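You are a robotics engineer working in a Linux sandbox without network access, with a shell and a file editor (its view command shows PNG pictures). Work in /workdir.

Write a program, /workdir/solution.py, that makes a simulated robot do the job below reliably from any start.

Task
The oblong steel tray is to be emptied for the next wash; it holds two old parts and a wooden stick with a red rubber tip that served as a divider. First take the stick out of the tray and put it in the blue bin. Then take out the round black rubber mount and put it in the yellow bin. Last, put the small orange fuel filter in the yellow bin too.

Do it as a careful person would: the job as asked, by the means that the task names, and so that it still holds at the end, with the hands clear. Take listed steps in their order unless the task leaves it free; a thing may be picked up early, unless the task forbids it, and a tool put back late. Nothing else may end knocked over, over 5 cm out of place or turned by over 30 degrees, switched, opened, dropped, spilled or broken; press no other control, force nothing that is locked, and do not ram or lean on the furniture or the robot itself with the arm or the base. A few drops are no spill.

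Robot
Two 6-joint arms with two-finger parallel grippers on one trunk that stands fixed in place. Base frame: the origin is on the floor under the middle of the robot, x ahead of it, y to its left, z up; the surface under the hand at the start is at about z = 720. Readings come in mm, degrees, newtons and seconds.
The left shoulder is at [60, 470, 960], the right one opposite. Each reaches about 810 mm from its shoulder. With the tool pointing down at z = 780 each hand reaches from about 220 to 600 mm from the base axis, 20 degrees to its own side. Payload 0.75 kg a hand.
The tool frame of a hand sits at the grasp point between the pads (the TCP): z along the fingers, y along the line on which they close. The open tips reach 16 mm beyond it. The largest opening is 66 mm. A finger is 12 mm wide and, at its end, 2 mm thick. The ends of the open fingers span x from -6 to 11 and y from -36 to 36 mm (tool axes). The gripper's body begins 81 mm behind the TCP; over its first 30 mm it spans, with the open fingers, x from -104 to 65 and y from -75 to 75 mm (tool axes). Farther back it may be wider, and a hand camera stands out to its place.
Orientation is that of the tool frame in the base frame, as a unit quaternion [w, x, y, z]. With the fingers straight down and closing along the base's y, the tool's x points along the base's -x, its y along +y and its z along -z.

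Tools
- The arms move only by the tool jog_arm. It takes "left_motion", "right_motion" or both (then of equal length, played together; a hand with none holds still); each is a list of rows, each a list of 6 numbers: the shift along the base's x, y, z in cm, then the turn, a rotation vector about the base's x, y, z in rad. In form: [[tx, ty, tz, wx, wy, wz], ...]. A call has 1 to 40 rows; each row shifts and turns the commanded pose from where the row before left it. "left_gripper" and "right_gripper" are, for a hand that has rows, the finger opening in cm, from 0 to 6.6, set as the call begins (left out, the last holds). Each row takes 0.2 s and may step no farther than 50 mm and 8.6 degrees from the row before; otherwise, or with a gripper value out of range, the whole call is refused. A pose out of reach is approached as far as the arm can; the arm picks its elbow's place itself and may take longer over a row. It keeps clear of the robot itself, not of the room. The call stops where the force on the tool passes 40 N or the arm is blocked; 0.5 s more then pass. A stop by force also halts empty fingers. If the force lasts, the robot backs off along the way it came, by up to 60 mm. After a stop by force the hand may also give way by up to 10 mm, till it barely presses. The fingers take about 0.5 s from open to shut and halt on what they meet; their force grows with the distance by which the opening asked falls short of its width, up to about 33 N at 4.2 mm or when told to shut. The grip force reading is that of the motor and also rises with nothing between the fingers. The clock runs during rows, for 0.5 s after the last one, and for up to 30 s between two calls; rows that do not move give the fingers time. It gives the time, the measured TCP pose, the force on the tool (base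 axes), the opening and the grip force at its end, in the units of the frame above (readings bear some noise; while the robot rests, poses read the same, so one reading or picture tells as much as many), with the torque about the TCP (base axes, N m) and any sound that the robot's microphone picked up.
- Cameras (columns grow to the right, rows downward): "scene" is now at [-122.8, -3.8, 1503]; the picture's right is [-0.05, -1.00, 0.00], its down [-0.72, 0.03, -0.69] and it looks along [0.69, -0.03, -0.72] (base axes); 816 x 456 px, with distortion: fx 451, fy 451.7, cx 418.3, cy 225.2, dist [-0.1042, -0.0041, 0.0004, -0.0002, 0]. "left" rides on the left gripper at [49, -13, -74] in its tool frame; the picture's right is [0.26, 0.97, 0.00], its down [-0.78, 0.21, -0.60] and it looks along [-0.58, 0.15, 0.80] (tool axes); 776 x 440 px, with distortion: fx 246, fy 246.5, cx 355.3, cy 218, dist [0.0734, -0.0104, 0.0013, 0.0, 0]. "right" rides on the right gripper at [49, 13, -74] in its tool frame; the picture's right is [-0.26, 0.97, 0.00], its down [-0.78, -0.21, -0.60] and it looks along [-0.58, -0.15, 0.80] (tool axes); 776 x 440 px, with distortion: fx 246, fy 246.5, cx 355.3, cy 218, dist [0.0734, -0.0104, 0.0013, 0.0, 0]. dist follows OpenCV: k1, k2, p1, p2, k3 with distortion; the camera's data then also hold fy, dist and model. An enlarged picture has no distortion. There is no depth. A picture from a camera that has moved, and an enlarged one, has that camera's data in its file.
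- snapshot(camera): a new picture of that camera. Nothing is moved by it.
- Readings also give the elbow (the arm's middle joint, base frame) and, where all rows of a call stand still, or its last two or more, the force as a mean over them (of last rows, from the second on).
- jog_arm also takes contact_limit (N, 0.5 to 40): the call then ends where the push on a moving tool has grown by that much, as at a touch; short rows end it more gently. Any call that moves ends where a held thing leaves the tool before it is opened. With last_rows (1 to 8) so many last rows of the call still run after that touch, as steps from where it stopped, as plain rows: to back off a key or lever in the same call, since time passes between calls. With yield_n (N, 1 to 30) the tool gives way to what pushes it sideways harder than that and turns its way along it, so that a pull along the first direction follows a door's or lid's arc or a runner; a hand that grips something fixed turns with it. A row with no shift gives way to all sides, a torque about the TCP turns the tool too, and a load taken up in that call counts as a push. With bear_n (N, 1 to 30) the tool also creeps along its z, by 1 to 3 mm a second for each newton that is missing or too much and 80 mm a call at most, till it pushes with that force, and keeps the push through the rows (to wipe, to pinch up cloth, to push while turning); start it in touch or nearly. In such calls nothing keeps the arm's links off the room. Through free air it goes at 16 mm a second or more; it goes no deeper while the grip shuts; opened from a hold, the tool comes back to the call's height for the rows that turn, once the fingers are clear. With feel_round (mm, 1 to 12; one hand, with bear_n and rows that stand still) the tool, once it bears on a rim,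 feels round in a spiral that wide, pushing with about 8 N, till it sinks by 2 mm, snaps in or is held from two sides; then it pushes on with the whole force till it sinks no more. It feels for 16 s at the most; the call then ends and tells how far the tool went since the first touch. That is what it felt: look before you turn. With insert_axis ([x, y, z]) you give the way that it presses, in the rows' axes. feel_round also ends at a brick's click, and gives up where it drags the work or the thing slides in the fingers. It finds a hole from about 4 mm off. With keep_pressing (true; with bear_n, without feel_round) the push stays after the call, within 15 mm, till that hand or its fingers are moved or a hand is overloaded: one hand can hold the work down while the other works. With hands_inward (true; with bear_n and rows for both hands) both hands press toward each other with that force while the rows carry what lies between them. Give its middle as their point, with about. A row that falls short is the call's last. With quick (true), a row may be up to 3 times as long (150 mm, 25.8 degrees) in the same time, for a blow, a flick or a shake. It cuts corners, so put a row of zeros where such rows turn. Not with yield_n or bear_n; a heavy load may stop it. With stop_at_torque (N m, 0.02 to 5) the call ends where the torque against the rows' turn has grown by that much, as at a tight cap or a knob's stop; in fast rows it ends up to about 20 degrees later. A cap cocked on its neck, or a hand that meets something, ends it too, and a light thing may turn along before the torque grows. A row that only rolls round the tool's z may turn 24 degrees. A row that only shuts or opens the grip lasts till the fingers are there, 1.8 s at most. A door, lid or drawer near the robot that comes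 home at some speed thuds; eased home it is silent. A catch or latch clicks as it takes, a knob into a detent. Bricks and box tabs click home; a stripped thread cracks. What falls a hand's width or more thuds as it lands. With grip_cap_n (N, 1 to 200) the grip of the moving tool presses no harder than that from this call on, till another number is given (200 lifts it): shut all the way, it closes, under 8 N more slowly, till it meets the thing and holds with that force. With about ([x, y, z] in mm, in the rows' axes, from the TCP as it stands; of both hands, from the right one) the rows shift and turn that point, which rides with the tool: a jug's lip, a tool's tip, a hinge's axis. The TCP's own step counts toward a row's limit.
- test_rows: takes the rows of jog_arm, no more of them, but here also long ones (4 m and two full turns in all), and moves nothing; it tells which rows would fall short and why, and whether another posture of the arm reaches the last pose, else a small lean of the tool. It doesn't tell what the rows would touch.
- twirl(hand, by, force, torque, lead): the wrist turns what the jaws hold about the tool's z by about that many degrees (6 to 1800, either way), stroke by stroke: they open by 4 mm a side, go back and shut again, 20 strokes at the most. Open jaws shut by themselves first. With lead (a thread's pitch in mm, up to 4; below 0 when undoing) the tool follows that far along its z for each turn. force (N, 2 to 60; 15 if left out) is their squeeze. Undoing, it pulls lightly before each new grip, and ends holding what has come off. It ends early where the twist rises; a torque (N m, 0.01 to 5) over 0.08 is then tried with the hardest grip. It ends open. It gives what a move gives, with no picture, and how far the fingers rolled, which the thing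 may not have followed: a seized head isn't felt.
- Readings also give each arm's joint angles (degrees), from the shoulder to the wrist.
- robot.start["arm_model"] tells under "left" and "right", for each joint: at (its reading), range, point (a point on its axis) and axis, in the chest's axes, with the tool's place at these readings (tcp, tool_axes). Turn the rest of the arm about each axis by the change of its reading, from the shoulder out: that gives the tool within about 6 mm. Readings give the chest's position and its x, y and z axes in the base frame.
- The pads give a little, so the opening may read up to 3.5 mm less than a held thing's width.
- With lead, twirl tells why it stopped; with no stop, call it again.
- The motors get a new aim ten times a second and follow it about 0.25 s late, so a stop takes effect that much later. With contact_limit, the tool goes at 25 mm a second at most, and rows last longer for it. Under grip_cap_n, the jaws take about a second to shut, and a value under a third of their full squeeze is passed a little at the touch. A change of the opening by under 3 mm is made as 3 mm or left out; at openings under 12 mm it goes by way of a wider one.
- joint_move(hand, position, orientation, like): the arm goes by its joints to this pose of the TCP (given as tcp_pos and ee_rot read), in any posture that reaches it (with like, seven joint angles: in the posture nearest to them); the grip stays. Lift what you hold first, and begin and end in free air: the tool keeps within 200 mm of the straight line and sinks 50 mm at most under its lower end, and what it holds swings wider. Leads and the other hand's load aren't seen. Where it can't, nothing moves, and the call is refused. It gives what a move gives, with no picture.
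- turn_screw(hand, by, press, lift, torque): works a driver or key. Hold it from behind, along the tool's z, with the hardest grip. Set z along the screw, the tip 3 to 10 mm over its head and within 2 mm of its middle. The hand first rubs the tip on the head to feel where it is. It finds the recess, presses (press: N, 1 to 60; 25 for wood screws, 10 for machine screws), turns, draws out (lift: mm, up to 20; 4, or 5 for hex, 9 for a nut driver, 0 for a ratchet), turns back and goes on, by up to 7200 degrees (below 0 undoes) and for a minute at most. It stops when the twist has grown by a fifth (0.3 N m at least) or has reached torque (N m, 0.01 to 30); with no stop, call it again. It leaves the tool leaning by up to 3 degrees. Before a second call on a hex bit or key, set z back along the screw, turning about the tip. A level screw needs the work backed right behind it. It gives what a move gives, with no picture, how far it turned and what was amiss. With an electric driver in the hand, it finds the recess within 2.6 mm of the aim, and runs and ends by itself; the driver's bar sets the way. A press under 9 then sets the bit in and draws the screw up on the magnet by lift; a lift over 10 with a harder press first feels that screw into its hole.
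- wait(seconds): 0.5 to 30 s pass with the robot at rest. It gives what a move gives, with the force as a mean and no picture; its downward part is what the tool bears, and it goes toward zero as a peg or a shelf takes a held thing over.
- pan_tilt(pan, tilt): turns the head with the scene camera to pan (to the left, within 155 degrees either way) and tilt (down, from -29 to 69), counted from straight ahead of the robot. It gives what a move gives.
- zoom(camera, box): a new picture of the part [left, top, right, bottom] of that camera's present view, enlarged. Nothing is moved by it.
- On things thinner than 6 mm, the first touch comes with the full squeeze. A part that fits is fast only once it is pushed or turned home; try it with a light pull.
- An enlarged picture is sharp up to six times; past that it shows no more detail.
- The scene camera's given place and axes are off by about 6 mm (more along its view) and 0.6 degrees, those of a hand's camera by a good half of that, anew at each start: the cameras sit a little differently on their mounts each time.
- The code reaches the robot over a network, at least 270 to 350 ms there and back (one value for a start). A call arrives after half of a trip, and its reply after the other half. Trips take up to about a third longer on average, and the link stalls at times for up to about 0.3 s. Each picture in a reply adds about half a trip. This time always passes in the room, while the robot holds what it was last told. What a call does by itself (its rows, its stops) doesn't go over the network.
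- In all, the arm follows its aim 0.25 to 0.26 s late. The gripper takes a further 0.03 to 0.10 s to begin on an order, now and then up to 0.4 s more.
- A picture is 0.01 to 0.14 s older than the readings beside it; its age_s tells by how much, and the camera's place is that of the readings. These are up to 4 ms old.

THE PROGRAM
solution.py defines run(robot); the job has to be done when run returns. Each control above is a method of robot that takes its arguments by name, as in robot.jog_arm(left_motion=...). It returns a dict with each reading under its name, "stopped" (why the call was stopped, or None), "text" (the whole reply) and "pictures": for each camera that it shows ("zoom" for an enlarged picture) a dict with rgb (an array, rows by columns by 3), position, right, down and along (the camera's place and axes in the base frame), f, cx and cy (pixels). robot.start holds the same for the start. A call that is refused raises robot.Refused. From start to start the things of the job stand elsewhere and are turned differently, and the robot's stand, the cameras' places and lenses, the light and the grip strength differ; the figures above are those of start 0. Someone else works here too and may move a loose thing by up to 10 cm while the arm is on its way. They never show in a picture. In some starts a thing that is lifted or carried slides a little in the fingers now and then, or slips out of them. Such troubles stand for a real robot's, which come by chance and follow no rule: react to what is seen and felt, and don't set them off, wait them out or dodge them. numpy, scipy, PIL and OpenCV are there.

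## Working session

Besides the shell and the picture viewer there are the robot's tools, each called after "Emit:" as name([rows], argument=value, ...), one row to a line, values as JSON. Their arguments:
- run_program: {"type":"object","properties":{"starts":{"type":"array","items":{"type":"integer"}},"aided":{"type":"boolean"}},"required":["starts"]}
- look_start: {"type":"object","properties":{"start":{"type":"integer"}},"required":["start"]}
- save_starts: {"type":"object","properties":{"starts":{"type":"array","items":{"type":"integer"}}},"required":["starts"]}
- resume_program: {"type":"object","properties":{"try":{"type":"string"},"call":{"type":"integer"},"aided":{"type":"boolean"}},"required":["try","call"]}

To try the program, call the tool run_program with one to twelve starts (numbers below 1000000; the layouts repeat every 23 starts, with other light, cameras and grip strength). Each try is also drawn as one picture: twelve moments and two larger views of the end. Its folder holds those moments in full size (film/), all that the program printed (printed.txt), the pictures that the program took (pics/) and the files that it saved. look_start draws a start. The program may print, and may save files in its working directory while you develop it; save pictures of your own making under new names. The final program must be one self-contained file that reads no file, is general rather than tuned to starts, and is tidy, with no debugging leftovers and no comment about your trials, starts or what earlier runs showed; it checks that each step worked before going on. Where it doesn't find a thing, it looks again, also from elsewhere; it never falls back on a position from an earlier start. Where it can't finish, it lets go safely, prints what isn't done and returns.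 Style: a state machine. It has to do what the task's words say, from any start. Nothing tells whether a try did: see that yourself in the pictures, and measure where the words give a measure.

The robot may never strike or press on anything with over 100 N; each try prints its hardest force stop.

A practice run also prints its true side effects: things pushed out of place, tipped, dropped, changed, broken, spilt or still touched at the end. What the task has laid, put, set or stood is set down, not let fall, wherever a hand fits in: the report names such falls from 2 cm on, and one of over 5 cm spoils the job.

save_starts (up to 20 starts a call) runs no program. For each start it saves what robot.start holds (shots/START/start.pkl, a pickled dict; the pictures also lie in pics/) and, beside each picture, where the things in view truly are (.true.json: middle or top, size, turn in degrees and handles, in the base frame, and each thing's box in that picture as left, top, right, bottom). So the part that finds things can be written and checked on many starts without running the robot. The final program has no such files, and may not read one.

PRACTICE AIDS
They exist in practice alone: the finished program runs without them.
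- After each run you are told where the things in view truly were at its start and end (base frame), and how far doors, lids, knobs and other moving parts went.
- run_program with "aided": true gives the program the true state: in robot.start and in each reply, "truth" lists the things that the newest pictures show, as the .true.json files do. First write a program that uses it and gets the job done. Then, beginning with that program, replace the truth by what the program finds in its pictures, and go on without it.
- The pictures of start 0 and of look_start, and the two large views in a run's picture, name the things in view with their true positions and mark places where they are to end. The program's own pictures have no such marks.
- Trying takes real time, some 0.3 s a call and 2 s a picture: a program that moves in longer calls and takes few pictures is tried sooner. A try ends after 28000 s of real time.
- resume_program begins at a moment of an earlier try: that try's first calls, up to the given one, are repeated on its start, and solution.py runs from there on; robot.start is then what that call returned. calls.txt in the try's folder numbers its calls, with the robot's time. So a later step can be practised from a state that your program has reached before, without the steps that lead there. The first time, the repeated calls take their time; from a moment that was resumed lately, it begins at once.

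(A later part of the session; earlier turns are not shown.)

```bash
cd /workdir; ls runs runs/002_start0 runs/002_start0/*/ | head -120; cut -c1-330 runs/002_start0/printed.txt | head -70; cat runs/002_start0/calls.txt | cut -c1-200 | head -12
```

```text
runs:
002_start0

runs/002_start0:
calls.txt
film
film.png
pics
printed.txt
solution.py

runs/002_start0/film/:
00_0s.png
01_8s.png
02_8s.png
03_15s.png
04_22s.png
05_22s.png
06_28s.png
07_28s.png
08_33s.png
09_39s.png
10_39s.png
11_44s.png

runs/002_start0/pics/:
000_left.json
000_left.png
000_right.json
000_right.png
000_scene.json
000_scene.png
001_zoom.json
001_zoom.png
002_zoom.json
002_zoom.png
003_zoom.json
003_zoom.png
004_zoom.json
004_zoom.png
009_zoom.json
009_zoom.png
011_zoom.json
011_zoom.png
039_left.json
039_left.png
/workdir/runs/002_start0 ['.link', 'solution.py', 'printed.txt', 'pics'] True
['Refused', 'start']
2.79 times; it has an f, cx and cy of its own {'position': array([-122.8,   -3.8, 1503. ]), 'right': array([-0.0453, -0.999 ,  0.    ]), 'down': array([-0.7217,  0.0327, -0.6915]), 'along': array([ 0.6908, -0.0313, -0.7224]), 'f': 1256.7, 'cx': 517.0, 'cy': 42.4, 'age_s': 0.025} (453, 816, 3)
time_s: 3.3
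left_tcp_pos: [356.9, 218.9, 1072.8]
left_ee_rot: [-0.002, 0.0, 1.0, 0.003]
left_contact_force: [-0.7, 1.2, -1.2]
left_mean force: [-1.29, 1.71, -1.01]
left_ft_torque: [-0.08, 0.08, -0.02]
left_opening: 65.9
left_gripper_force: 0.1
left_joint angles: [40.3, 6.1, 0.0, 79.9, -0.2, 94.4, 40.3]
left_elbow: [130.2, 410.9, 1252.2]
right_tcp_pos: [277.0, -83.0, 1058.5]
right_ee_rot: [-0.004, 0.0, 1.0, -0.003]
right_contact_force: [-3.3, -7.2, -3.5]
right_mean force: [-3.8, -6.9, -4.86]
right_ft_torque: [0.3, -0.2, 0.0]
right_opening: 65.9
right_gripper_force: 0.0
right_joint angles: [60.6, 17.5, 0.0, 66.7, 0.2, 96.4, 60.5]
right_elbow: [131.9, -342.1, 1227.8]
left joints allow a turn about the tool's z of: [210.0, -130.0]
chest position: [-0.1, 0.0, 960.0]
chest axes: [[1.0, 0.0, 0.0], [0.0, 1.0, 0.0], [0.0, 0.0, 1.0]]
head pan, tilt: [-2.6, 46.3]
still 3.3 [ 356.9  218.9 1072.8] [-0.004  0.006 -1.   ] [-0.7, 1.2, -1.2] [40.3, 6.1, 0.0, 79.9, -0.2, 94.4, 40.3] 65.9 None []
still 4.7 [ 356.9  218.9 1072.8] [-0.004  0.006 -1.   ] [-0.5, 2.0, 0.1] [40.3, 6.1, 0.0, 79.9, -0.2, 94.4, 40.3] 65.9 None []
rot 8.0 [ 355.8  220.4 1074.3] [-0.003  0.023 -1.   ] [-6.8, 6.9, -5.8] [40.6, 6.1, 0.0, 79.6, -0.8, 95.2, 130.2] 65.9 None []
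rot 11.8 [ 356.5  218.6 1072.5] [-0.004  0.01  -1.   ] [2.4, -2.1, 2.1] [40.4, 6.1, 0.0, 79.9, -0.2, 94.4, 40.9] 0.0 None []
right 15.4 [ 278.9 -281.1 1060.3] [-0.018 -0.01  -1.   ] [9.0, 8.5, 5.0] [40.6, -12.5, 0.0, 103.6, 0.3, 90.1, 40.5] 65.9 None []
go 18.3 [434.7  83.1 922.1] [ 0.002  0.006 -1.   ] [-15.9, 16.7, -3.9] [46.0, 40.6, 0.0, 54.6, -0.2, 85.0, 46.1] 65.5 None []
down 20.1 [436.2  81.4 887.6] [ 0.006  0.    -1.   ] [2.0, -0.9, 6.0] [46.0, 42.1, 0.0, 58.5, -0.2, 79.2, 46.1] 65.5 None []
down 21.9 [436.1  81.8 846.7] [ 0.006  0.002 -1.   ] [2.8, -1.9, 4.9] [46.0, 44.5, 0.0, 62.1, -0.2, 73.3, 46.1] 65.5 None []
down 23.6 [435.8  81.6 806.1] [ 0.006  0.    -1.   ] [1.6, -1.6, 5.5] [46.0, 47.7, 0.0, 64.3, -0.2, 67.9, 46.2] 65.5 None []
y+2 24.7 [435.   82.3 804.4] [ 0.004  0.004 -1.   ] [3.5, -2.8, 4.1] [46.0, 47.7, 0.0, 64.6, -0.2, 67.8, 46.2] 65.5 None []
y+2 25.7 [433.6  84.2 801.1] [-0.002  0.006 -1.   ] [4.5, -4.8, 3.2] [46.0, 47.7, 0.0, 65.2, -0.2, 67.4, 46.1] 65.5 None []
y+2 26.8 [432.6  86.3 798.6] [-0.006  0.01  -1.   ] [6.3, -8.1, 2.2] [45.9, 47.7, 0.0, 65.7, -0.2, 67.2, 46.0] 65.5 None []
y+2 27.9 [432.3  88.9 796.3] [-0.008  0.014 -1.   ] [8.2, -8.5, 1.1] [45.8, 47.7, 0.0, 66.3, -0.2, 66.9, 45.9] 65.5 None []
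y+2 28.9 [432.2  91.1 794. ] [-0.01   0.018 -1.   ] [8.3, -9.1, -0.9] [45.6, 47.7, 0.0, 66.7, -0.2, 66.8, 45.7] 65.5 None []
y-2 30.0 [432.3  91.3 794. ] [-0.01   0.018 -1.   ] [1.9, -2.6, -1.1] [45.6, 47.7, 0.0, 66.8, -0.2, 66.7, 45.7] 65.5 None []
y-2 31.1 [432.5  90.9 794.6] [-0.01   0.016 -1.   ] [-8.8, 9.2, -1.9] [45.6, 47.7, 0.0, 66.6, -0.2, 66.7, 45.7] 65.5 None []
y-2 32.2 [433.1  88.3 797.1] [-0.006  0.012 -1.   ] [-9.9, 11.6, -0.5] [45.7, 47.7, 0.0, 66.1, -0.2, 67.0, 45.9] 65.5 None []
y-2 33.3 [434.7  85.6 800.8] [-0.002  0.006 -1.   ] [-12.8, 13.7, 1.3] [45.8, 47.7, 0.0, 65.3, -0.2, 67.3, 45.9] 65.5 None []
y-2 34.3 [435.   83.4 802.9] [ 0.002  0.006 -1.   ] [-13.2, 15.3, 1.8] [45.9, 47.7, 0.0, 64.9, -0.2, 67.6, 46.1] 65.5 None []
z+2 35.4 [435.1  82.3 803.1] [ 0.002  0.006 -1.   ] [-5.1, 6.9, 1.5] [46.0, 47.9, 0.0, 64.4, -0.2, 67.8, 46.1] 65.5 None []
z+2 36.5 [434.1  83.1 802.9] [-0.004  0.008 -1.   ] [-7.4, 8.1, -0.3] [46.0, 47.9, 0.0, 64.4, -0.2, 68.2, 46.1] 65.5 None []
z+2 37.8 [433.7  83.7 803. ] [-0.006  0.012 -1.   ] [-7.3, 9.4, -0.7] [46.0, 47.9, 0.0, 64.4, -0.2, 68.4, 46.1] 65.5 None []
z+2 38.9 [433.2  84.  803.3] [-0.008  0.014 -1.   ] [-6.8, 7.6, -1.8] [46.0, 47.9, 0.0, 64.3, -0.2, 68.7, 46.1] 65.5 None []
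z+2 39.9 [433.   84.4 804. ] [-0.01   0.018 -1.   ] [-8.7, 10.0, -1.9] [46.0, 47.9, 0.0, 64.3, -0.2, 69.0, 46.1] 65.5 None []
[{'name': 'lapping stick', 'centre': [467.0, 84.0, 733.0], 'size': [21.0, 21.0, 180.0], 'yaw': -90.0, 'tilt': 91, 'foot_top_z': [717.0, 748.0]}, {'name': 'parts bin', 'centre': [318.0, -219.0, 782.0], 'size': [150.0, 235.0, 125.0], 'yaw': -1.0, 'tilt': 0, 'foot_top_z': [720.0, 845.0], 'handles': [[317.0, -333.0, 785.0]]}, {'name
left hand would fall short: row 1 (row 1: joint 2 at its end (1 is at the shoulder); short by 158.0 mm and 0.0 degrees; no clear posture reaches the last pose from here)
time_s: 41.6
left_tcp_pos: [433.1, 84.1, 804.4]
left_ee_rot: [-0.005, -0.001, 1.0, 0.008]
left_contact_force: [-6.5, 7.7, -2.1]
left_mean force: [-7.29, 8.14, -2.12]
left_ft_torque: [-0.24, -0.27, 0.01]
left_opening: 65.5
left_gripper_force: 0.1
left_joint angles: [46.1, 47.9, 0.0, 64.2, -0.2, 69.0, 46.1]
left_elbow: [242.0, 281.0, 1117.0]
right_tcp_pos: [277.5, -283.3, 1060.4]
right_ee_rot: [-0.009, 0.0, 1.0, -0.004]
right_contact_force: [4.3, 3.9, -0.3]
right_mean force: [3.26, 3.12, 0.29]
right_ft_torque: [-0.08, 0.0, -0.04]
right_opening: 65.9
right_gripper_force: 0.1
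right_joint angles: [40.4, -13.1, 0.0, 104.1, 0.3, 90.0, 40.4]
1 0.2 s zoom
2 0.8 s zoom
3 1.3 s zoom
4 1.9 s zoom
5 3.3 s jog_arm
6 4.7 s jog_arm
7 8.0 s jog_arm
8 8.3 s zoom
9 11.8 s jog_arm
10 12.2 s zoom
11 15.4 s jog_arm
12 18.3 s jog_arm
```

View /workdir/runs/002_start0/film.png

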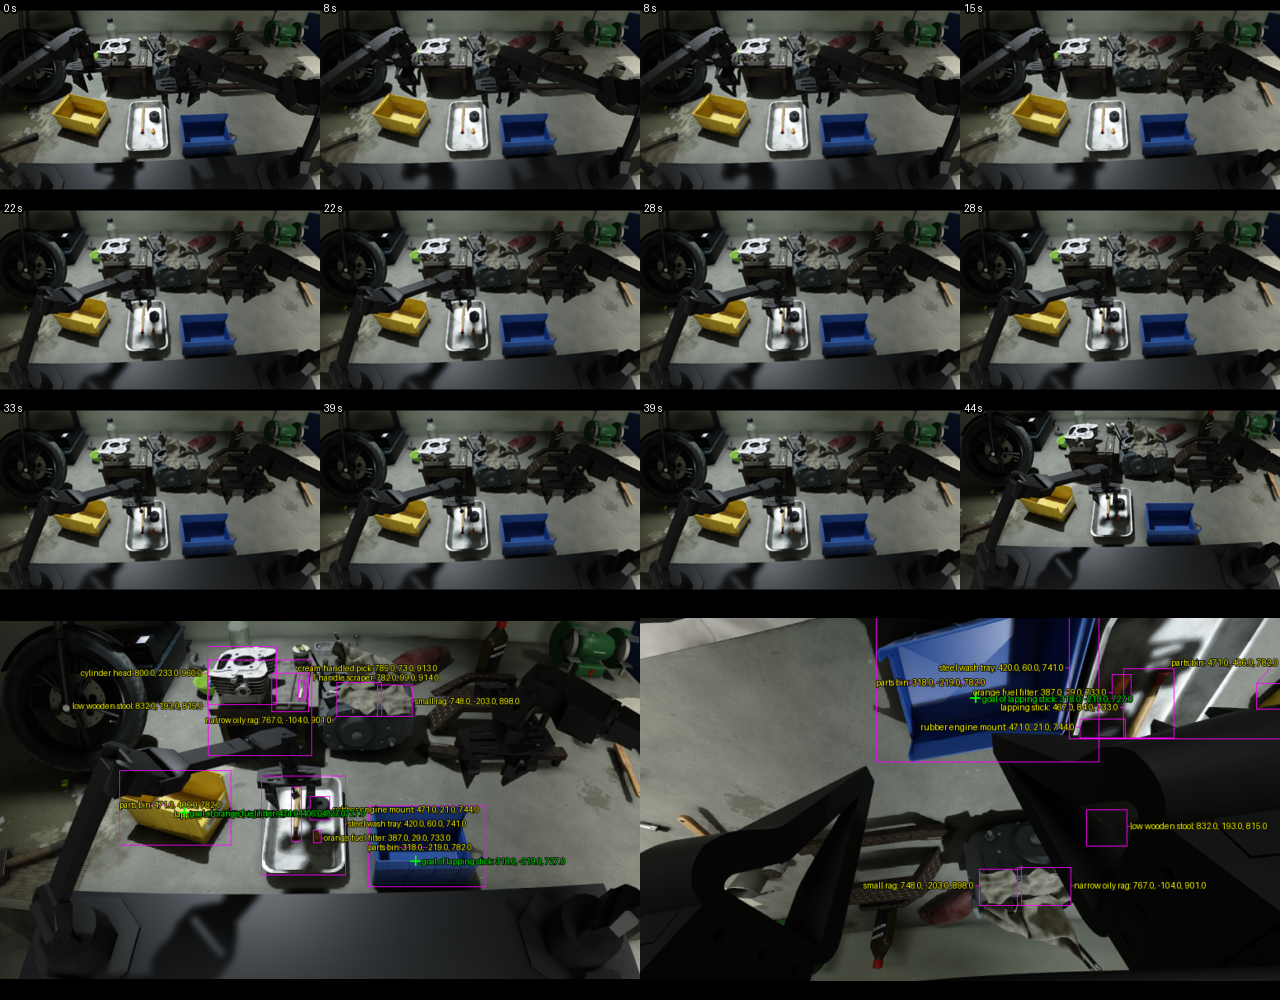

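```bash
cd /workdir; cat > mont.py <<'E'
import sys,cv2,numpy as np
def mont(out,ims,cols=2,w=None,gamma=1.0,labels=None):
    ims=[cv2.imread(i) if isinstance(i,str) else i for i in ims]
    if w: ims=[cv2.resize(i,(w,int(i.shape[0]*w/i.shape[1])),interpolation=cv2.INTER_AREA) for i in ims]
    H=max(i.shape[0] for i in ims);W=max(i.shape[1] for i in ims)
    rows=(len(ims)+cols-1)//cols
    m=np.zeros((rows*H,cols*W,3),np.uint8)
    for k,i in enumerate(ims):
        if gamma!=1: i=(255*(i/255.)**gamma).astype(np.uint8)
        i=np.ascontiguousarray(i)
        if labels: cv2.putText(i,labels[k],(4,14),0,0.45,(0,255,255),1)
        m[k//cols*H:k//cols*H+i.shape[0],k%cols*W:k%cols*W+i.shape[1]]=i
    cv2.imwrite(out,m)
if __name__=='__main__':
    import argparse,os
    a=argparse.ArgumentParser();a.add_argument('f',nargs='+');a.add_argument('-c',type=int,default=2);a.add_argument('-w',type=int);a.add_argument('-g',type=float,default=1);a.add_argument('-o',default='v/m.png')
    a=a.parse_args(); mont(a.o,a.f,a.c,a.w,a.g,[f.split('/')[-3][-9:]+' '+os.path.basename(f)[:-4] if f.count('/')>1 else f for f in a.f])
E
P=runs/002_start0/pics; python3 mont.py $P/00[1-4]_zoom.png $P/009_zoom.png $P/011_zoom.png -g 0.6
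```

```text
(no output)
```

View /workdir/v/m.png

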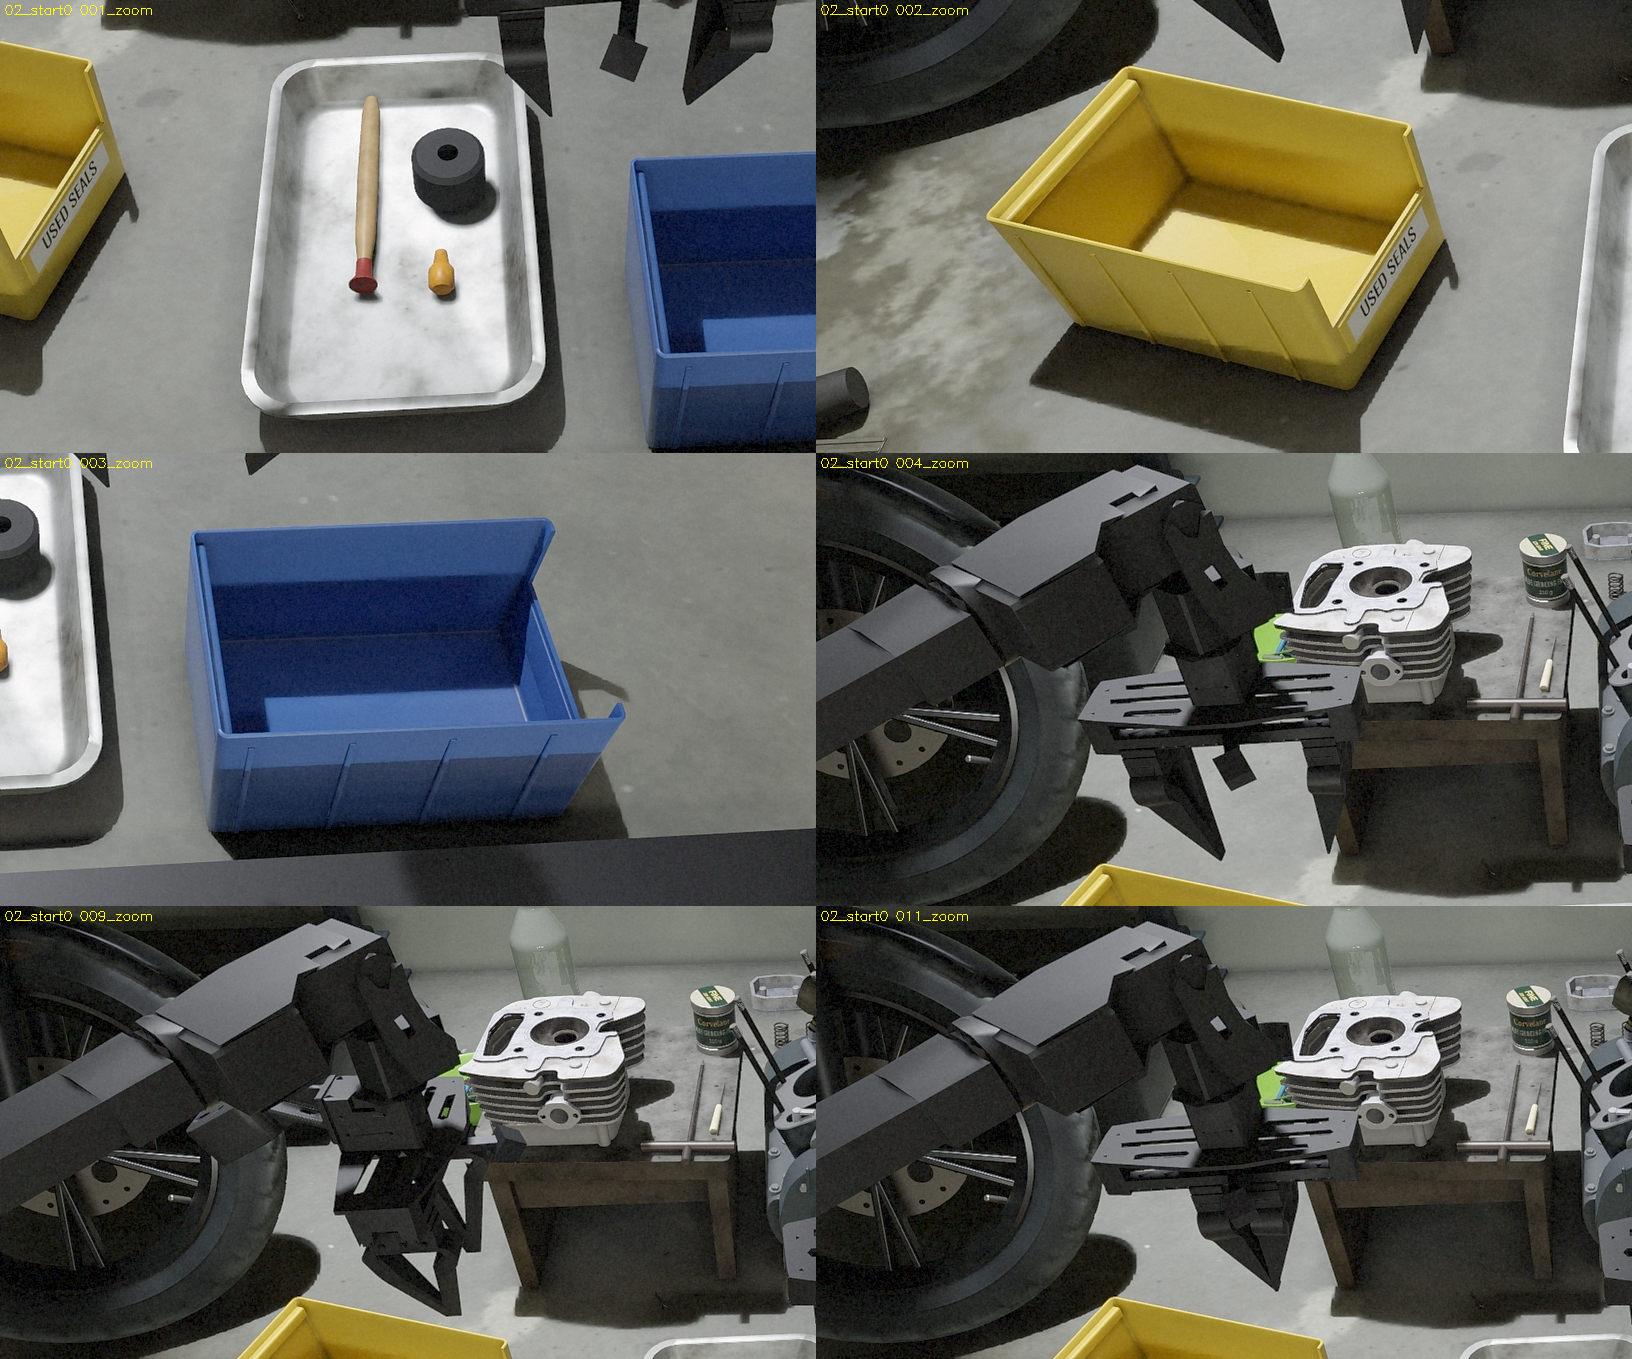

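View /workdir/runs/002_start0/pics/039_left.png

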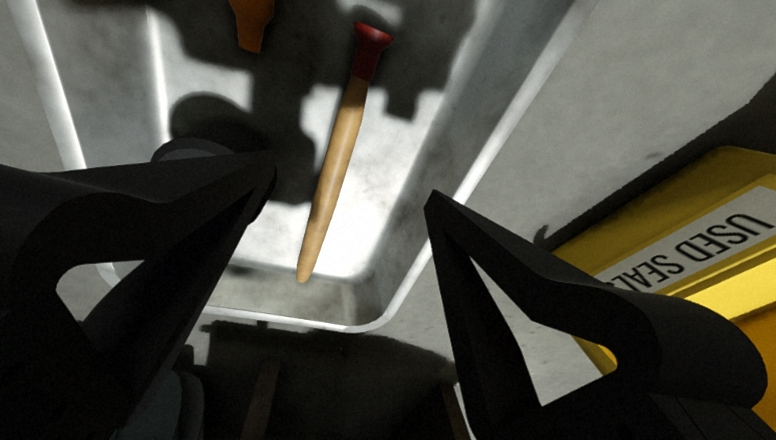

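```bash
cd /workdir; cat > lib.py <<'E'
import numpy as np, cv2, pickle, json
from scipy.spatial.transform import Rotation as Rot
def unit(v): v=np.asarray(v,float); return v/np.linalg.norm(v)
def rv(v): return Rot.from_rotvec(v).as_matrix()
def log(R): return Rot.from_matrix(R).as_rotvec()
def pose(r,h):
    q=r[h+'_ee_rot']; return np.array(r[h+'_tcp_pos'],float), Rot.from_quat([q[1],q[2],q[3],q[0]]).as_matrix()
J=[0,1,3,4,5,6]
class Kin:
    def __init__(s,start,h):
        m=start['arm_model'][h]
        s.at=np.radians(np.array(m['at'])[J]); s.pt=np.array(m['point'])[J]+start['chest position']; s.ax=np.array([unit(a) for a in np.array(m['axis'])[J]])
        s.p0=np.array(m['tcp'])+start['chest position']; s.R0=Rot.from_matrix(np.array(m['tool_axes']).T).as_matrix()
        s.rng=np.radians(np.array(m['range'])[J])
    def fk(s,q):
        R=np.eye(3);t=np.zeros(3);ax=[];pt=[]
        for i in range(6):
            ax.append(R@s.ax[i]);pt.append(R@s.pt[i]+t)
            Q=rv(s.ax[i]*(q[i]-s.at[i])); t=t+R@(s.pt[i]-Q@s.pt[i]);R=R@Q
        p=R@s.p0+t;ax=np.array(ax);pt=np.array(pt)
        return p,R@s.R0,np.vstack([np.cross(ax,p-pt).T,ax.T])
    def ik(s,p,R,q):
        q=q.copy()
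        for _ in range(30):
            a,A,Jm=s.fk(q); e=np.r_[p-a,log(R@A.T)]
            d=np.linalg.lstsq(Jm,e,rcond=None)[0]; q+=np.clip(d,-.3,.3)
            if abs(d).max()<1e-6:break
        return q
def joints(r,h): return np.radians(np.array(r[h+'_joint angles'])[J])
def tool(yaw,tilt=0,az=0):
    """yaw 0: tool x along -x; tilt: fingers lean out toward azimuth az"""
    R=rv([0,0,np.radians(yaw)])@np.diag([-1.,1,-1]); a=np.radians(az)
    return rv(np.array([np.sin(a),-np.cos(a),0])*np.radians(tilt))@R
class Cam:
    def __init__(s,d):
        s.p=np.array(d['position'],float); s.R=Rot.from_matrix(np.array([d['right'],d['down'],d['along']]).T).as_matrix()
        s.K=np.array([[d['f'],0,d['cx']],[0,d.get('fy',d['f']),d['cy']],[0,0,1.]]); s.dist=np.array(d.get('dist',[0.]*5),float); s.rgb=d.get('rgb')
    def proj(s,P):
        c=(np.atleast_2d(P)-s.p)@s.R
        return cv2.projectPoints(c,np.zeros(3),np.zeros(3),s.K,s.dist)[0][:,0]
    def ray(s,uv):
        n=cv2.undistortPoints(np.atleast_2d(np.array(uv,float))[:,None],s.K,s.dist)[:,0]
        return np.c_[n,np.ones(len(n))]@s.R.T
    def plane(s,uv,z):
        d=s.ray(uv); return s.p+d*((z-s.p[2])/d[:,2])[:,None]
def loadcam(f):
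    d=json.load(open(f[:-4]+'.json')); d['rgb']=cv2.imread(f)[...,::-1].copy(); return Cam(d)
class Dev:
    def __init__(s,robot):
        s.robot=robot; s.r=robot.start; s.kin={h:Kin(robot.start,h) for h in('left','right')}; s.cmd={h:pose(s.r,h) for h in s.kin}; s.log=[]
    def go(s,h,p,R=None,step=30,grip=None,hold=0,**k):
        p0,R0=s.cmd[h]; R=R0 if R is None else R; p=np.array(p,float)
        w=log(R@R0.T); n=int(max(1,np.ceil(np.linalg.norm(p-p0)/step),np.ceil(np.linalg.norm(w)/.13)))
        a={h+'_motion':[list(np.r_[(p-p0)/10/n,w/n])]*n+[[0.]*6]*hold}
        if grip is not None:a[h+'_gripper']=grip/10
        s.r=s.robot.jog_arm(**a,**k); s.cmd[h]=(p,R)
        if s.r['stopped'] or 'short' in s.r['text']: print('STOP',s.r['stopped'],[l for l in s.r['text'].split('\n') if 'short' in l]); s.cmd[h]=pose(s.r,h)
        s.log.append(dict(kind='go',h=h,cmd=(p,R),r={k:v for k,v in s.r.items() if k!='pictures'}))
        return s.r
    def snap(s,c,tag=''):
        r=s.robot.snapshot(camera=c); s.log.append(dict(kind='snap',c=c,tag=tag,pic=r['pictures'][c],truth=r.get('truth'),r={k:v for k,v in s.r.items() if k!='pictures'})); return r['pictures'][c]
    def zoom(s,c,box,tag=''):
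        r=s.robot.zoom(camera=c,box=[int(b) for b in box]); s.log.append(dict(kind='zoom',c=c,tag=tag,pic=r['pictures']['zoom'],truth=r.get('truth'),r={k:v for k,v in s.r.items() if k!='pictures'})); return r['pictures']['zoom']
    def save(s): pickle.dump(dict(start=s.robot.start,log=s.log),open('log.pkl','wb'))
E
python3 -c "
from lib import *
d=pickle.load(open('shots/0/start.pkl','rb'))
k=Kin(d,'left'); print(k.fk(np.radians([46.1, 47.9, 64.2, -0.2, 69.0, 46.1]))[:2])
k=Kin(d,'right'); print(k.fk(np.radians([40.4, -13.1, 104.1, 0.3, 90.0, 40.4]))[:2])
print(k.fk(np.zeros(6)))
"
cat > solution.py <<'E'
import sys; sys.path.insert(0,'/workdir')
from lib import *
def run(robot):
    d=Dev(robot); sc=Cam(robot.start['pictures']['scene'])
    d.go('right',[250,-450,1050],tool(0))
    p=np.array([400.,20,1000]); v=unit(p+[0,70,0]-sc.p); z=unit(np.cross([0,0,-1],v)); z=z if z[1]<0 else -z
    x=unit(np.cross(v,z)); x=x if x[2]<0 else -x
    R=np.c_[x,np.cross(z,x),z]
    def pic(tag):
        pp,RR=pose(d.r,'left'); c=sc.proj(pp-RR[:,2]*70)[0]
        d.zoom('scene',[c[0]-150,c[1]-84,c[0]+150,c[1]+84],tag)
    d.go('left',[400,100,1080],tool(-60,40,-70))
    d.go('left',p,R,hold=2); pic('side')
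    d.go('left',p,R,grip=0,hold=3); pic('side closed')
    R2=R@rv([0,0,np.pi/2])
    d.go('left',p,R2,hold=2); pic('front closed')
    d.go('left',p,R2,grip=66,hold=3); pic('front')
    d.go('left',p,R,hold=2)
    d.go('left',p,R@rv([0,0,-np.pi/2]),hold=2); pic('back')
    d.go('left',p,R,hold=2)
    d.go('left',[330,200,1050],tool(0))
    for g in(66,56,45,30,15,0):
        d.go('left',[420,70,900],tool(0),grip=g,hold=4); d.snap('left',f'open{g}')
    d.save()
E
```

```text
(array([432.50935616,  83.7388789 , 804.42072996]), array([[-9.99947953e-01,  5.48557099e-04, -1.01877686e-02],
       [ 3.83903392e-04,  9.99869396e-01,  1.61568300e-02],
       [ 1.01953010e-02,  1.61520779e-02, -9.99817566e-01]]))
(array([ 277.45808187, -283.57107661, 1060.74126353]), array([[-9.99874049e-01,  8.11665976e-04, -1.58501698e-02],
       [ 9.28990952e-04,  9.99972216e-01, -7.39616803e-03],
       [ 1.58437262e-02, -7.40996113e-03, -9.99847023e-01]]))
(array([ 119.43554805, -470.03785875, 1759.76131307]), array([[ 9.99999488e-01, -6.43823030e-04, -7.81063356e-04],
       [ 6.43827691e-04,  9.99999793e-01,  5.71671347e-06],
       [ 7.81059514e-04, -6.21958076e-06,  9.99999695e-01]]), array([[ 3.78587530e-02,  7.99761310e+02,  4.99746522e+02,
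         4.59562482e-02,  1.99713643e+02,  3.99444638e-02],
       [ 5.95355480e+01, -7.24807032e-02, -4.52909873e-02,
        -6.28037277e-02, -2.67400612e-02, -1.70329086e-02],
       [-0.00000000e+00, -5.95355512e+01,  2.80764630e-03,
        -1.23948026e-06,  4.57741406e-02, -7.19985988e-07],
       [ 0.00000000e+00,  9.06279186e-05,  9.06279186e-05,
        -9.33864116e-07,  1.33901164e-04,  2.17253688e-05],
       [ 0.00000000e+00,  9.99999996e-01,  9.99999996e-01,
        -2.04191247e-05,  9.99999990e-01,  8.67862455e-06],
       [ 1.00000000e+00,  0.00000000e+00,  2.28804685e-17,
         1.00000000e+00, -3.99446133e-05,  1.00000000e+00]]))
```

Emit:
run_program(starts=[0], aided=true)

```text
start 0: the program ran to its end; ended at 51 s after 27 calls; force stops 0; side effects: none; picture: runs/003_start0/film.png
truly, at the start (base frame, mm): lapping stick middle [467.0, 84.0, 733.0], turned -90.0 degrees; parts bin middle [318.0, -219.0, 782.0], turned -1.0 degrees; rubber engine mount middle [471.0, 21.0, 744.0], turned -90.0 degrees; parts bin middle [471.0, 406.0, 782.0], turned -18.0 degrees; orange fuel filter middle [387.0, 29.0, 733.0], turned -90.0 degrees; steel wash tray middle [420.0, 60.0, 741.0], turned -90.0 degrees; T-handle scraper middle [782.0, 99.0, 914.0], turned 177.0 degrees; cylinder head middle [800.0, 233.0, 960.0], turned -90.0 degrees
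truly, at the end (base frame, mm): lapping stick middle [467.0, 84.0, 733.0], turned -90.0 degrees; parts bin middle [318.0, -219.0, 782.0], turned -1.0 degrees; rubber engine mount middle [471.0, 21.0, 744.0], turned -90.0 degrees; parts bin middle [471.0, 406.0, 782.0], turned -18.0 degrees; orange fuel filter middle [387.0, 29.0, 733.0], turned -90.0 degrees; steel wash tray middle [420.0, 60.0, 741.0], turned -90.0 degrees; T-handle scraper middle [782.0, 99.0, 914.0], turned 177.0 degrees; cream-handled pick middle [785.0, 73.0, 913.0], turned -6.0 degrees; narrow oily rag middle [767.0, -104.0, 901.0], its own corners [[691.0, -115.0, 887.0], [762.0, -181.0, 896.0], [837.0, -97.0, 921.0], [763.0, -31.0, 916.0]], 76% lying open; cylinder head middle [800.0, 233.0, 960.0], turned -90.0 degrees; low wooden stool middle [832.0, 193.0, 815.0], turned -90.0 degrees; small rag middle [748.0, -203.0, 898.0], its own corners [[687.0, -173.0, 891.0], [709.0, -247.0, 877.0], [809.0, -234.0, 909.0], [790.0, -155.0, 901.0]], 79% lying open
STOP None ['left hand out of reach, approached as far as the arm can: row 12 (row 12: joint 6 at its end (1 is at the shoulder); short by 2.0 mm and 6.0 degrees)']
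STOP None ['left hand out of reach, approached as far as the arm can: row 1 (row 1: joint 6 at its end (1 is at the shoulder); short by 0.0 mm and 5.0 degrees)']
```

```bash
cd /workdir; cat > grid.py <<'E'
from lib import *
from mont import mont
L=pickle.load(open('runs/003_start0/log.pkl','rb'))['log']
out=[]
for e in L:
    if e['kind']=='zoom':
        c=Cam(e['pic']); p,R=pose(e['r'],'left'); 
        a=0 if 'side' in e['tag'] else 1
        # rectify onto tool plane
        us=np.arange(-125,125,1/3.);zs=np.arange(-235,35,1/3.)
        Z,U=np.meshgrid(zs,us); P=p+Z.reshape(-1,1)*R[:,2]+U.reshape(-1,1)*R[:,a]
        uv=c.proj(P).reshape(*Z.shape,2).astype(np.float32)
        im=cv2.remap(c.rgb[...,::-1],uv[...,0],uv[...,1],cv2.INTER_CUBIC); im=(255*(im/255.)**.5).astype(np.uint8)
        for z in range(-220,31,20):
            cv2.line(im,((z+235)*3,0),((z+235)*3,750),(0,160,0),1) if z%40==0 else 0; cv2.putText(im,str(z),((z+235)*3-12,740),0,.4,(0,255,255))
        for u in range(-120,121,20):
            cv2.line(im,(0,(u+125)*3),(810,(u+125)*3),(0,160,0),1) if u%40==0 else 0; cv2.putText(im,str(u),(780,(u+125)*3+4),0,.4,(0,255,255))
        cv2.putText(im,e['tag'],(10,20),0,.6,(0,255,255)); out.append(im)
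mont('v/m.png',out[:4],2)
mont('v/m2.png',[e['pic']['rgb'][...,::-1] for e in L if e['kind']=='snap'],2,gamma=.6)
E
python3 grid.py
```

```text
(no output)
```

View /workdir/v/m.png

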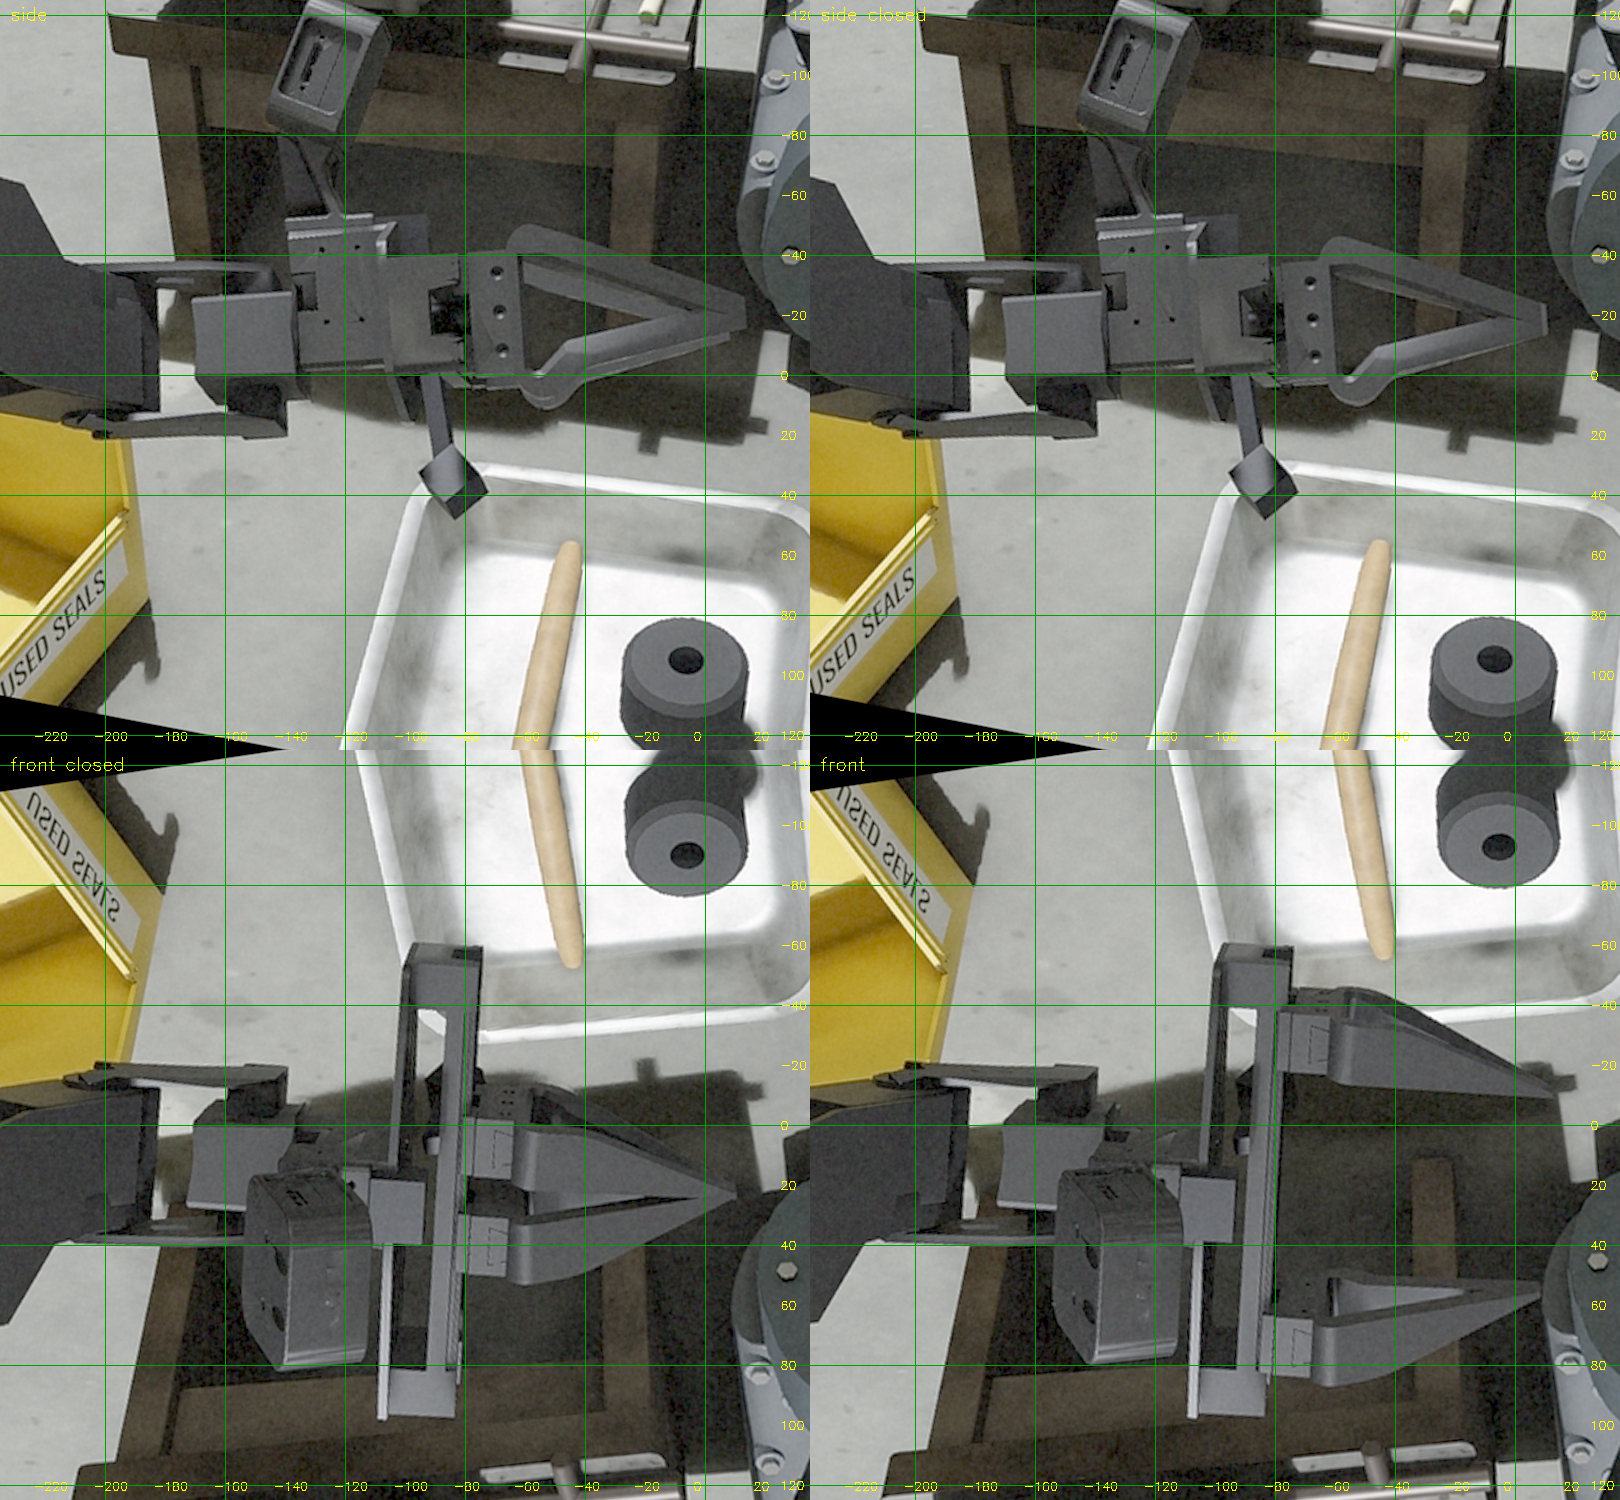

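View /workdir/v/m2.png

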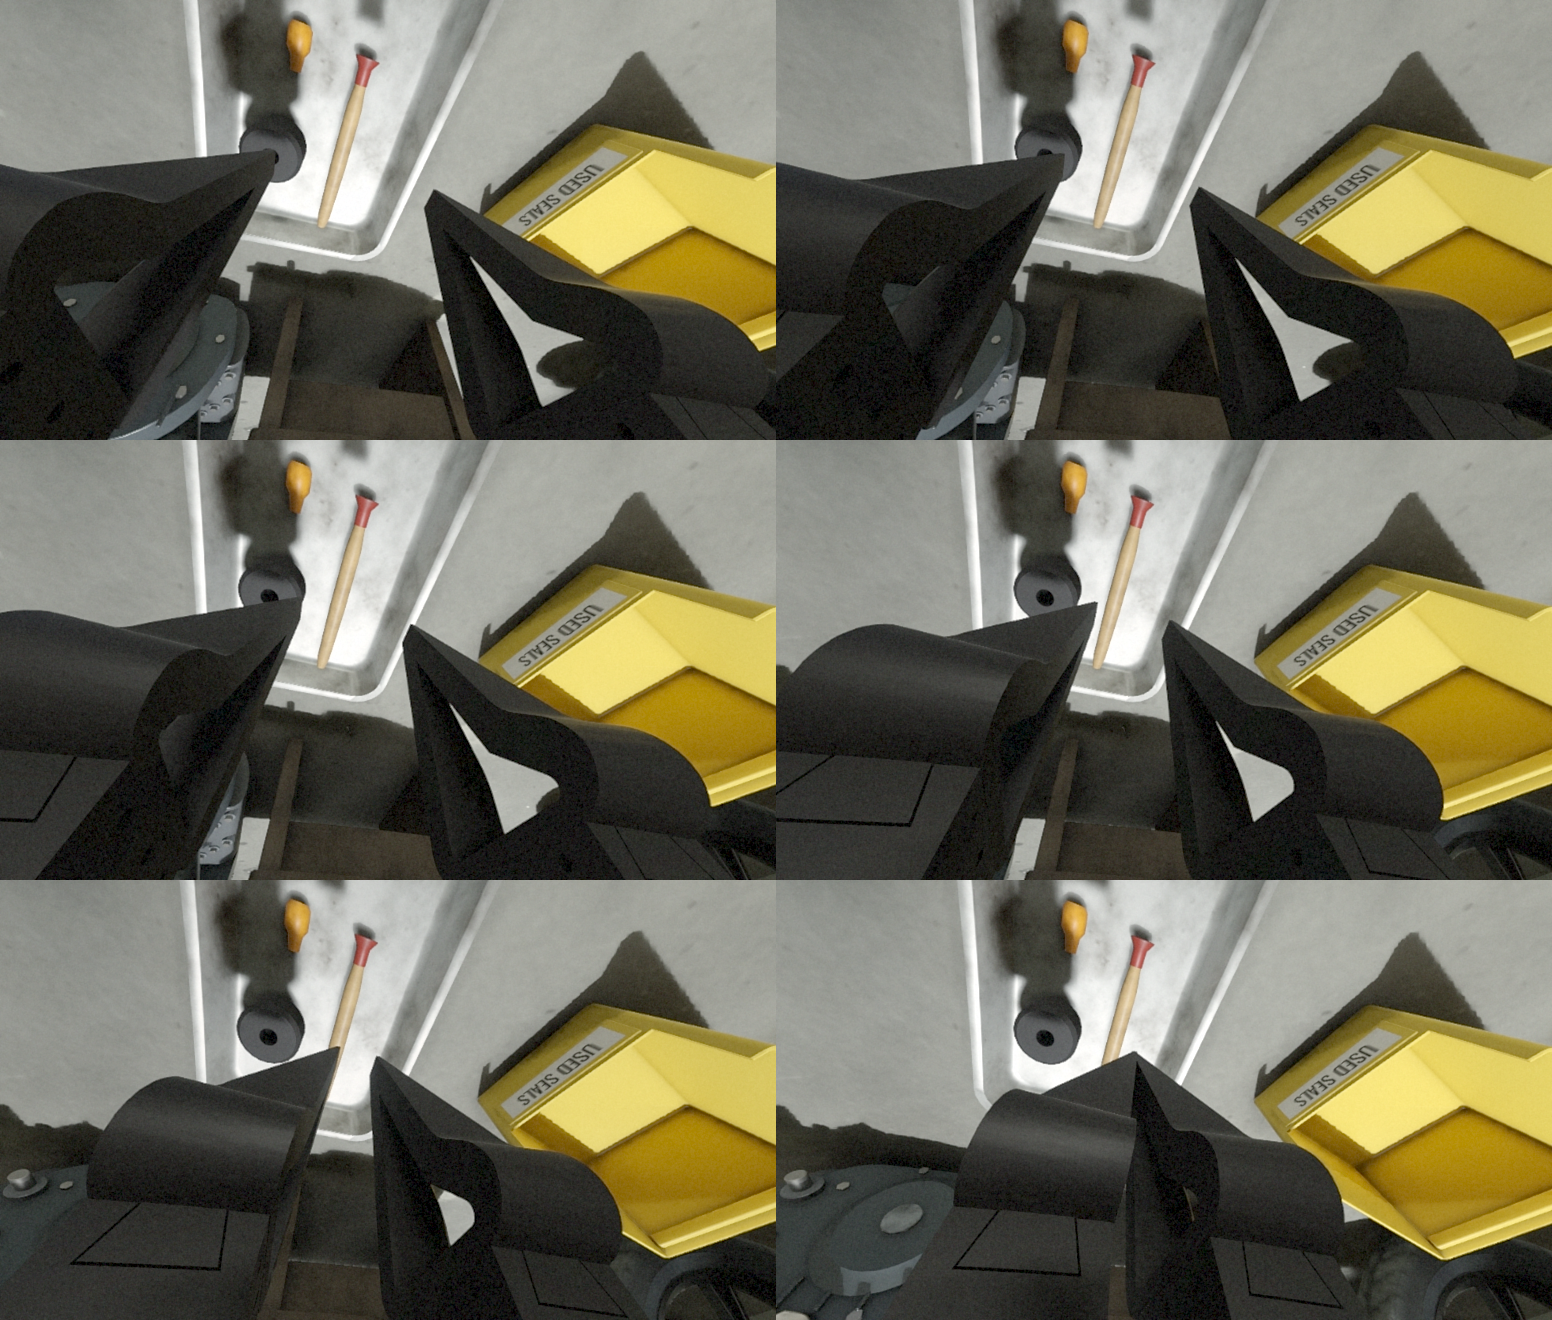

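```bash
cd /workdir; cat > solution.py <<'E'
import sys; sys.path.insert(0,'/workdir')
from lib import *
def run(robot):
    d=Dev(robot)
    T=robot.start['truth']
    tray=np.array([t for t in T if 'tray' in t['name']][0]['centre'])
    bins=sorted([t for t in T if 'bin' in t['name']],key=lambda t:t['centre'][1])
    d.go('right',[230,-480,1080],tool(0)); d.go('left',[230,480,1080],tool(0))
    robot.pan_tilt(pan=3,tilt=55)
    sc=Cam(d.snap('scene','all'))
    for c,w,tag in((tray,130,'tray'),(tray+[10,-10,0],70,'things'),(bins[0]['centre'],130,'blue'),(bins[1]['centre'],130,'yellow')):
        u=sc.proj(np.array(c))[0]; d.zoom('scene',[u[0]-w,u[1]-w*.56,u[0]+w,u[1]+w*.56],tag)
    def reach(h,p,yaw):
        s=np.array([60,470 if h=='left' else -470]); v=np.array(p[:2])-s; D=np.linalg.norm(v)
        for t in range(0,60,2):
            if np.hypot(D-200*np.sin(np.radians(t)),p[2]+200*np.cos(np.radians(t))-960)<580:break
        return tool(yaw,t,np.degrees(np.arctan2(v[1],v[0])))
    y=np.array(bins[1]['centre']); yy=(bins[1]['yaw']+90+45)%180-135
    for z in(1000,930):
        d.go('left',[y[0],y[1],z],reach('left',[y[0],y[1],z],yy),hold=1); d.snap('left','yellow')
    m=tray+[51,-39,0]; s=tray+[20,24,0]
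    d.go('left',[s[0],s[1],920],reach('left',[s[0],s[1],920],0),hold=1); d.snap('left','stick')
    for z in(860,810,775):
        d.go('left',[s[0],s[1],z],reach('left',[s[0],s[1],800],0),hold=1); d.snap('left','stick')
    d.go('left',[s[0],s[1],860],None)
    for z in(900,850,810):
        d.go('left',[m[0],m[1],z],reach('left',[m[0],m[1],800],-45),hold=1); d.snap('left','mount')
    d.go('left',[m[0],m[1],950],None)
    d.go('left',[230,480,1080],tool(0))
    b=np.array(bins[0]['centre']); by=(bins[0]['yaw']+90+45)%180-45
    for z in(1000,930):
        d.go('right',[b[0],b[1],z],reach('right',[b[0],b[1],z],by),hold=1); d.snap('right','blue')
    s=tray+[-90,-20,0]
    for z in(930,860,810):
        d.go('right',[s[0],s[1],z],reach('right',[s[0],s[1],800],48),hold=1); d.snap('right','tray')
    d.go('right',[s[0],s[1],950],None)
    d.save()
E
```

```text
(no output)
```

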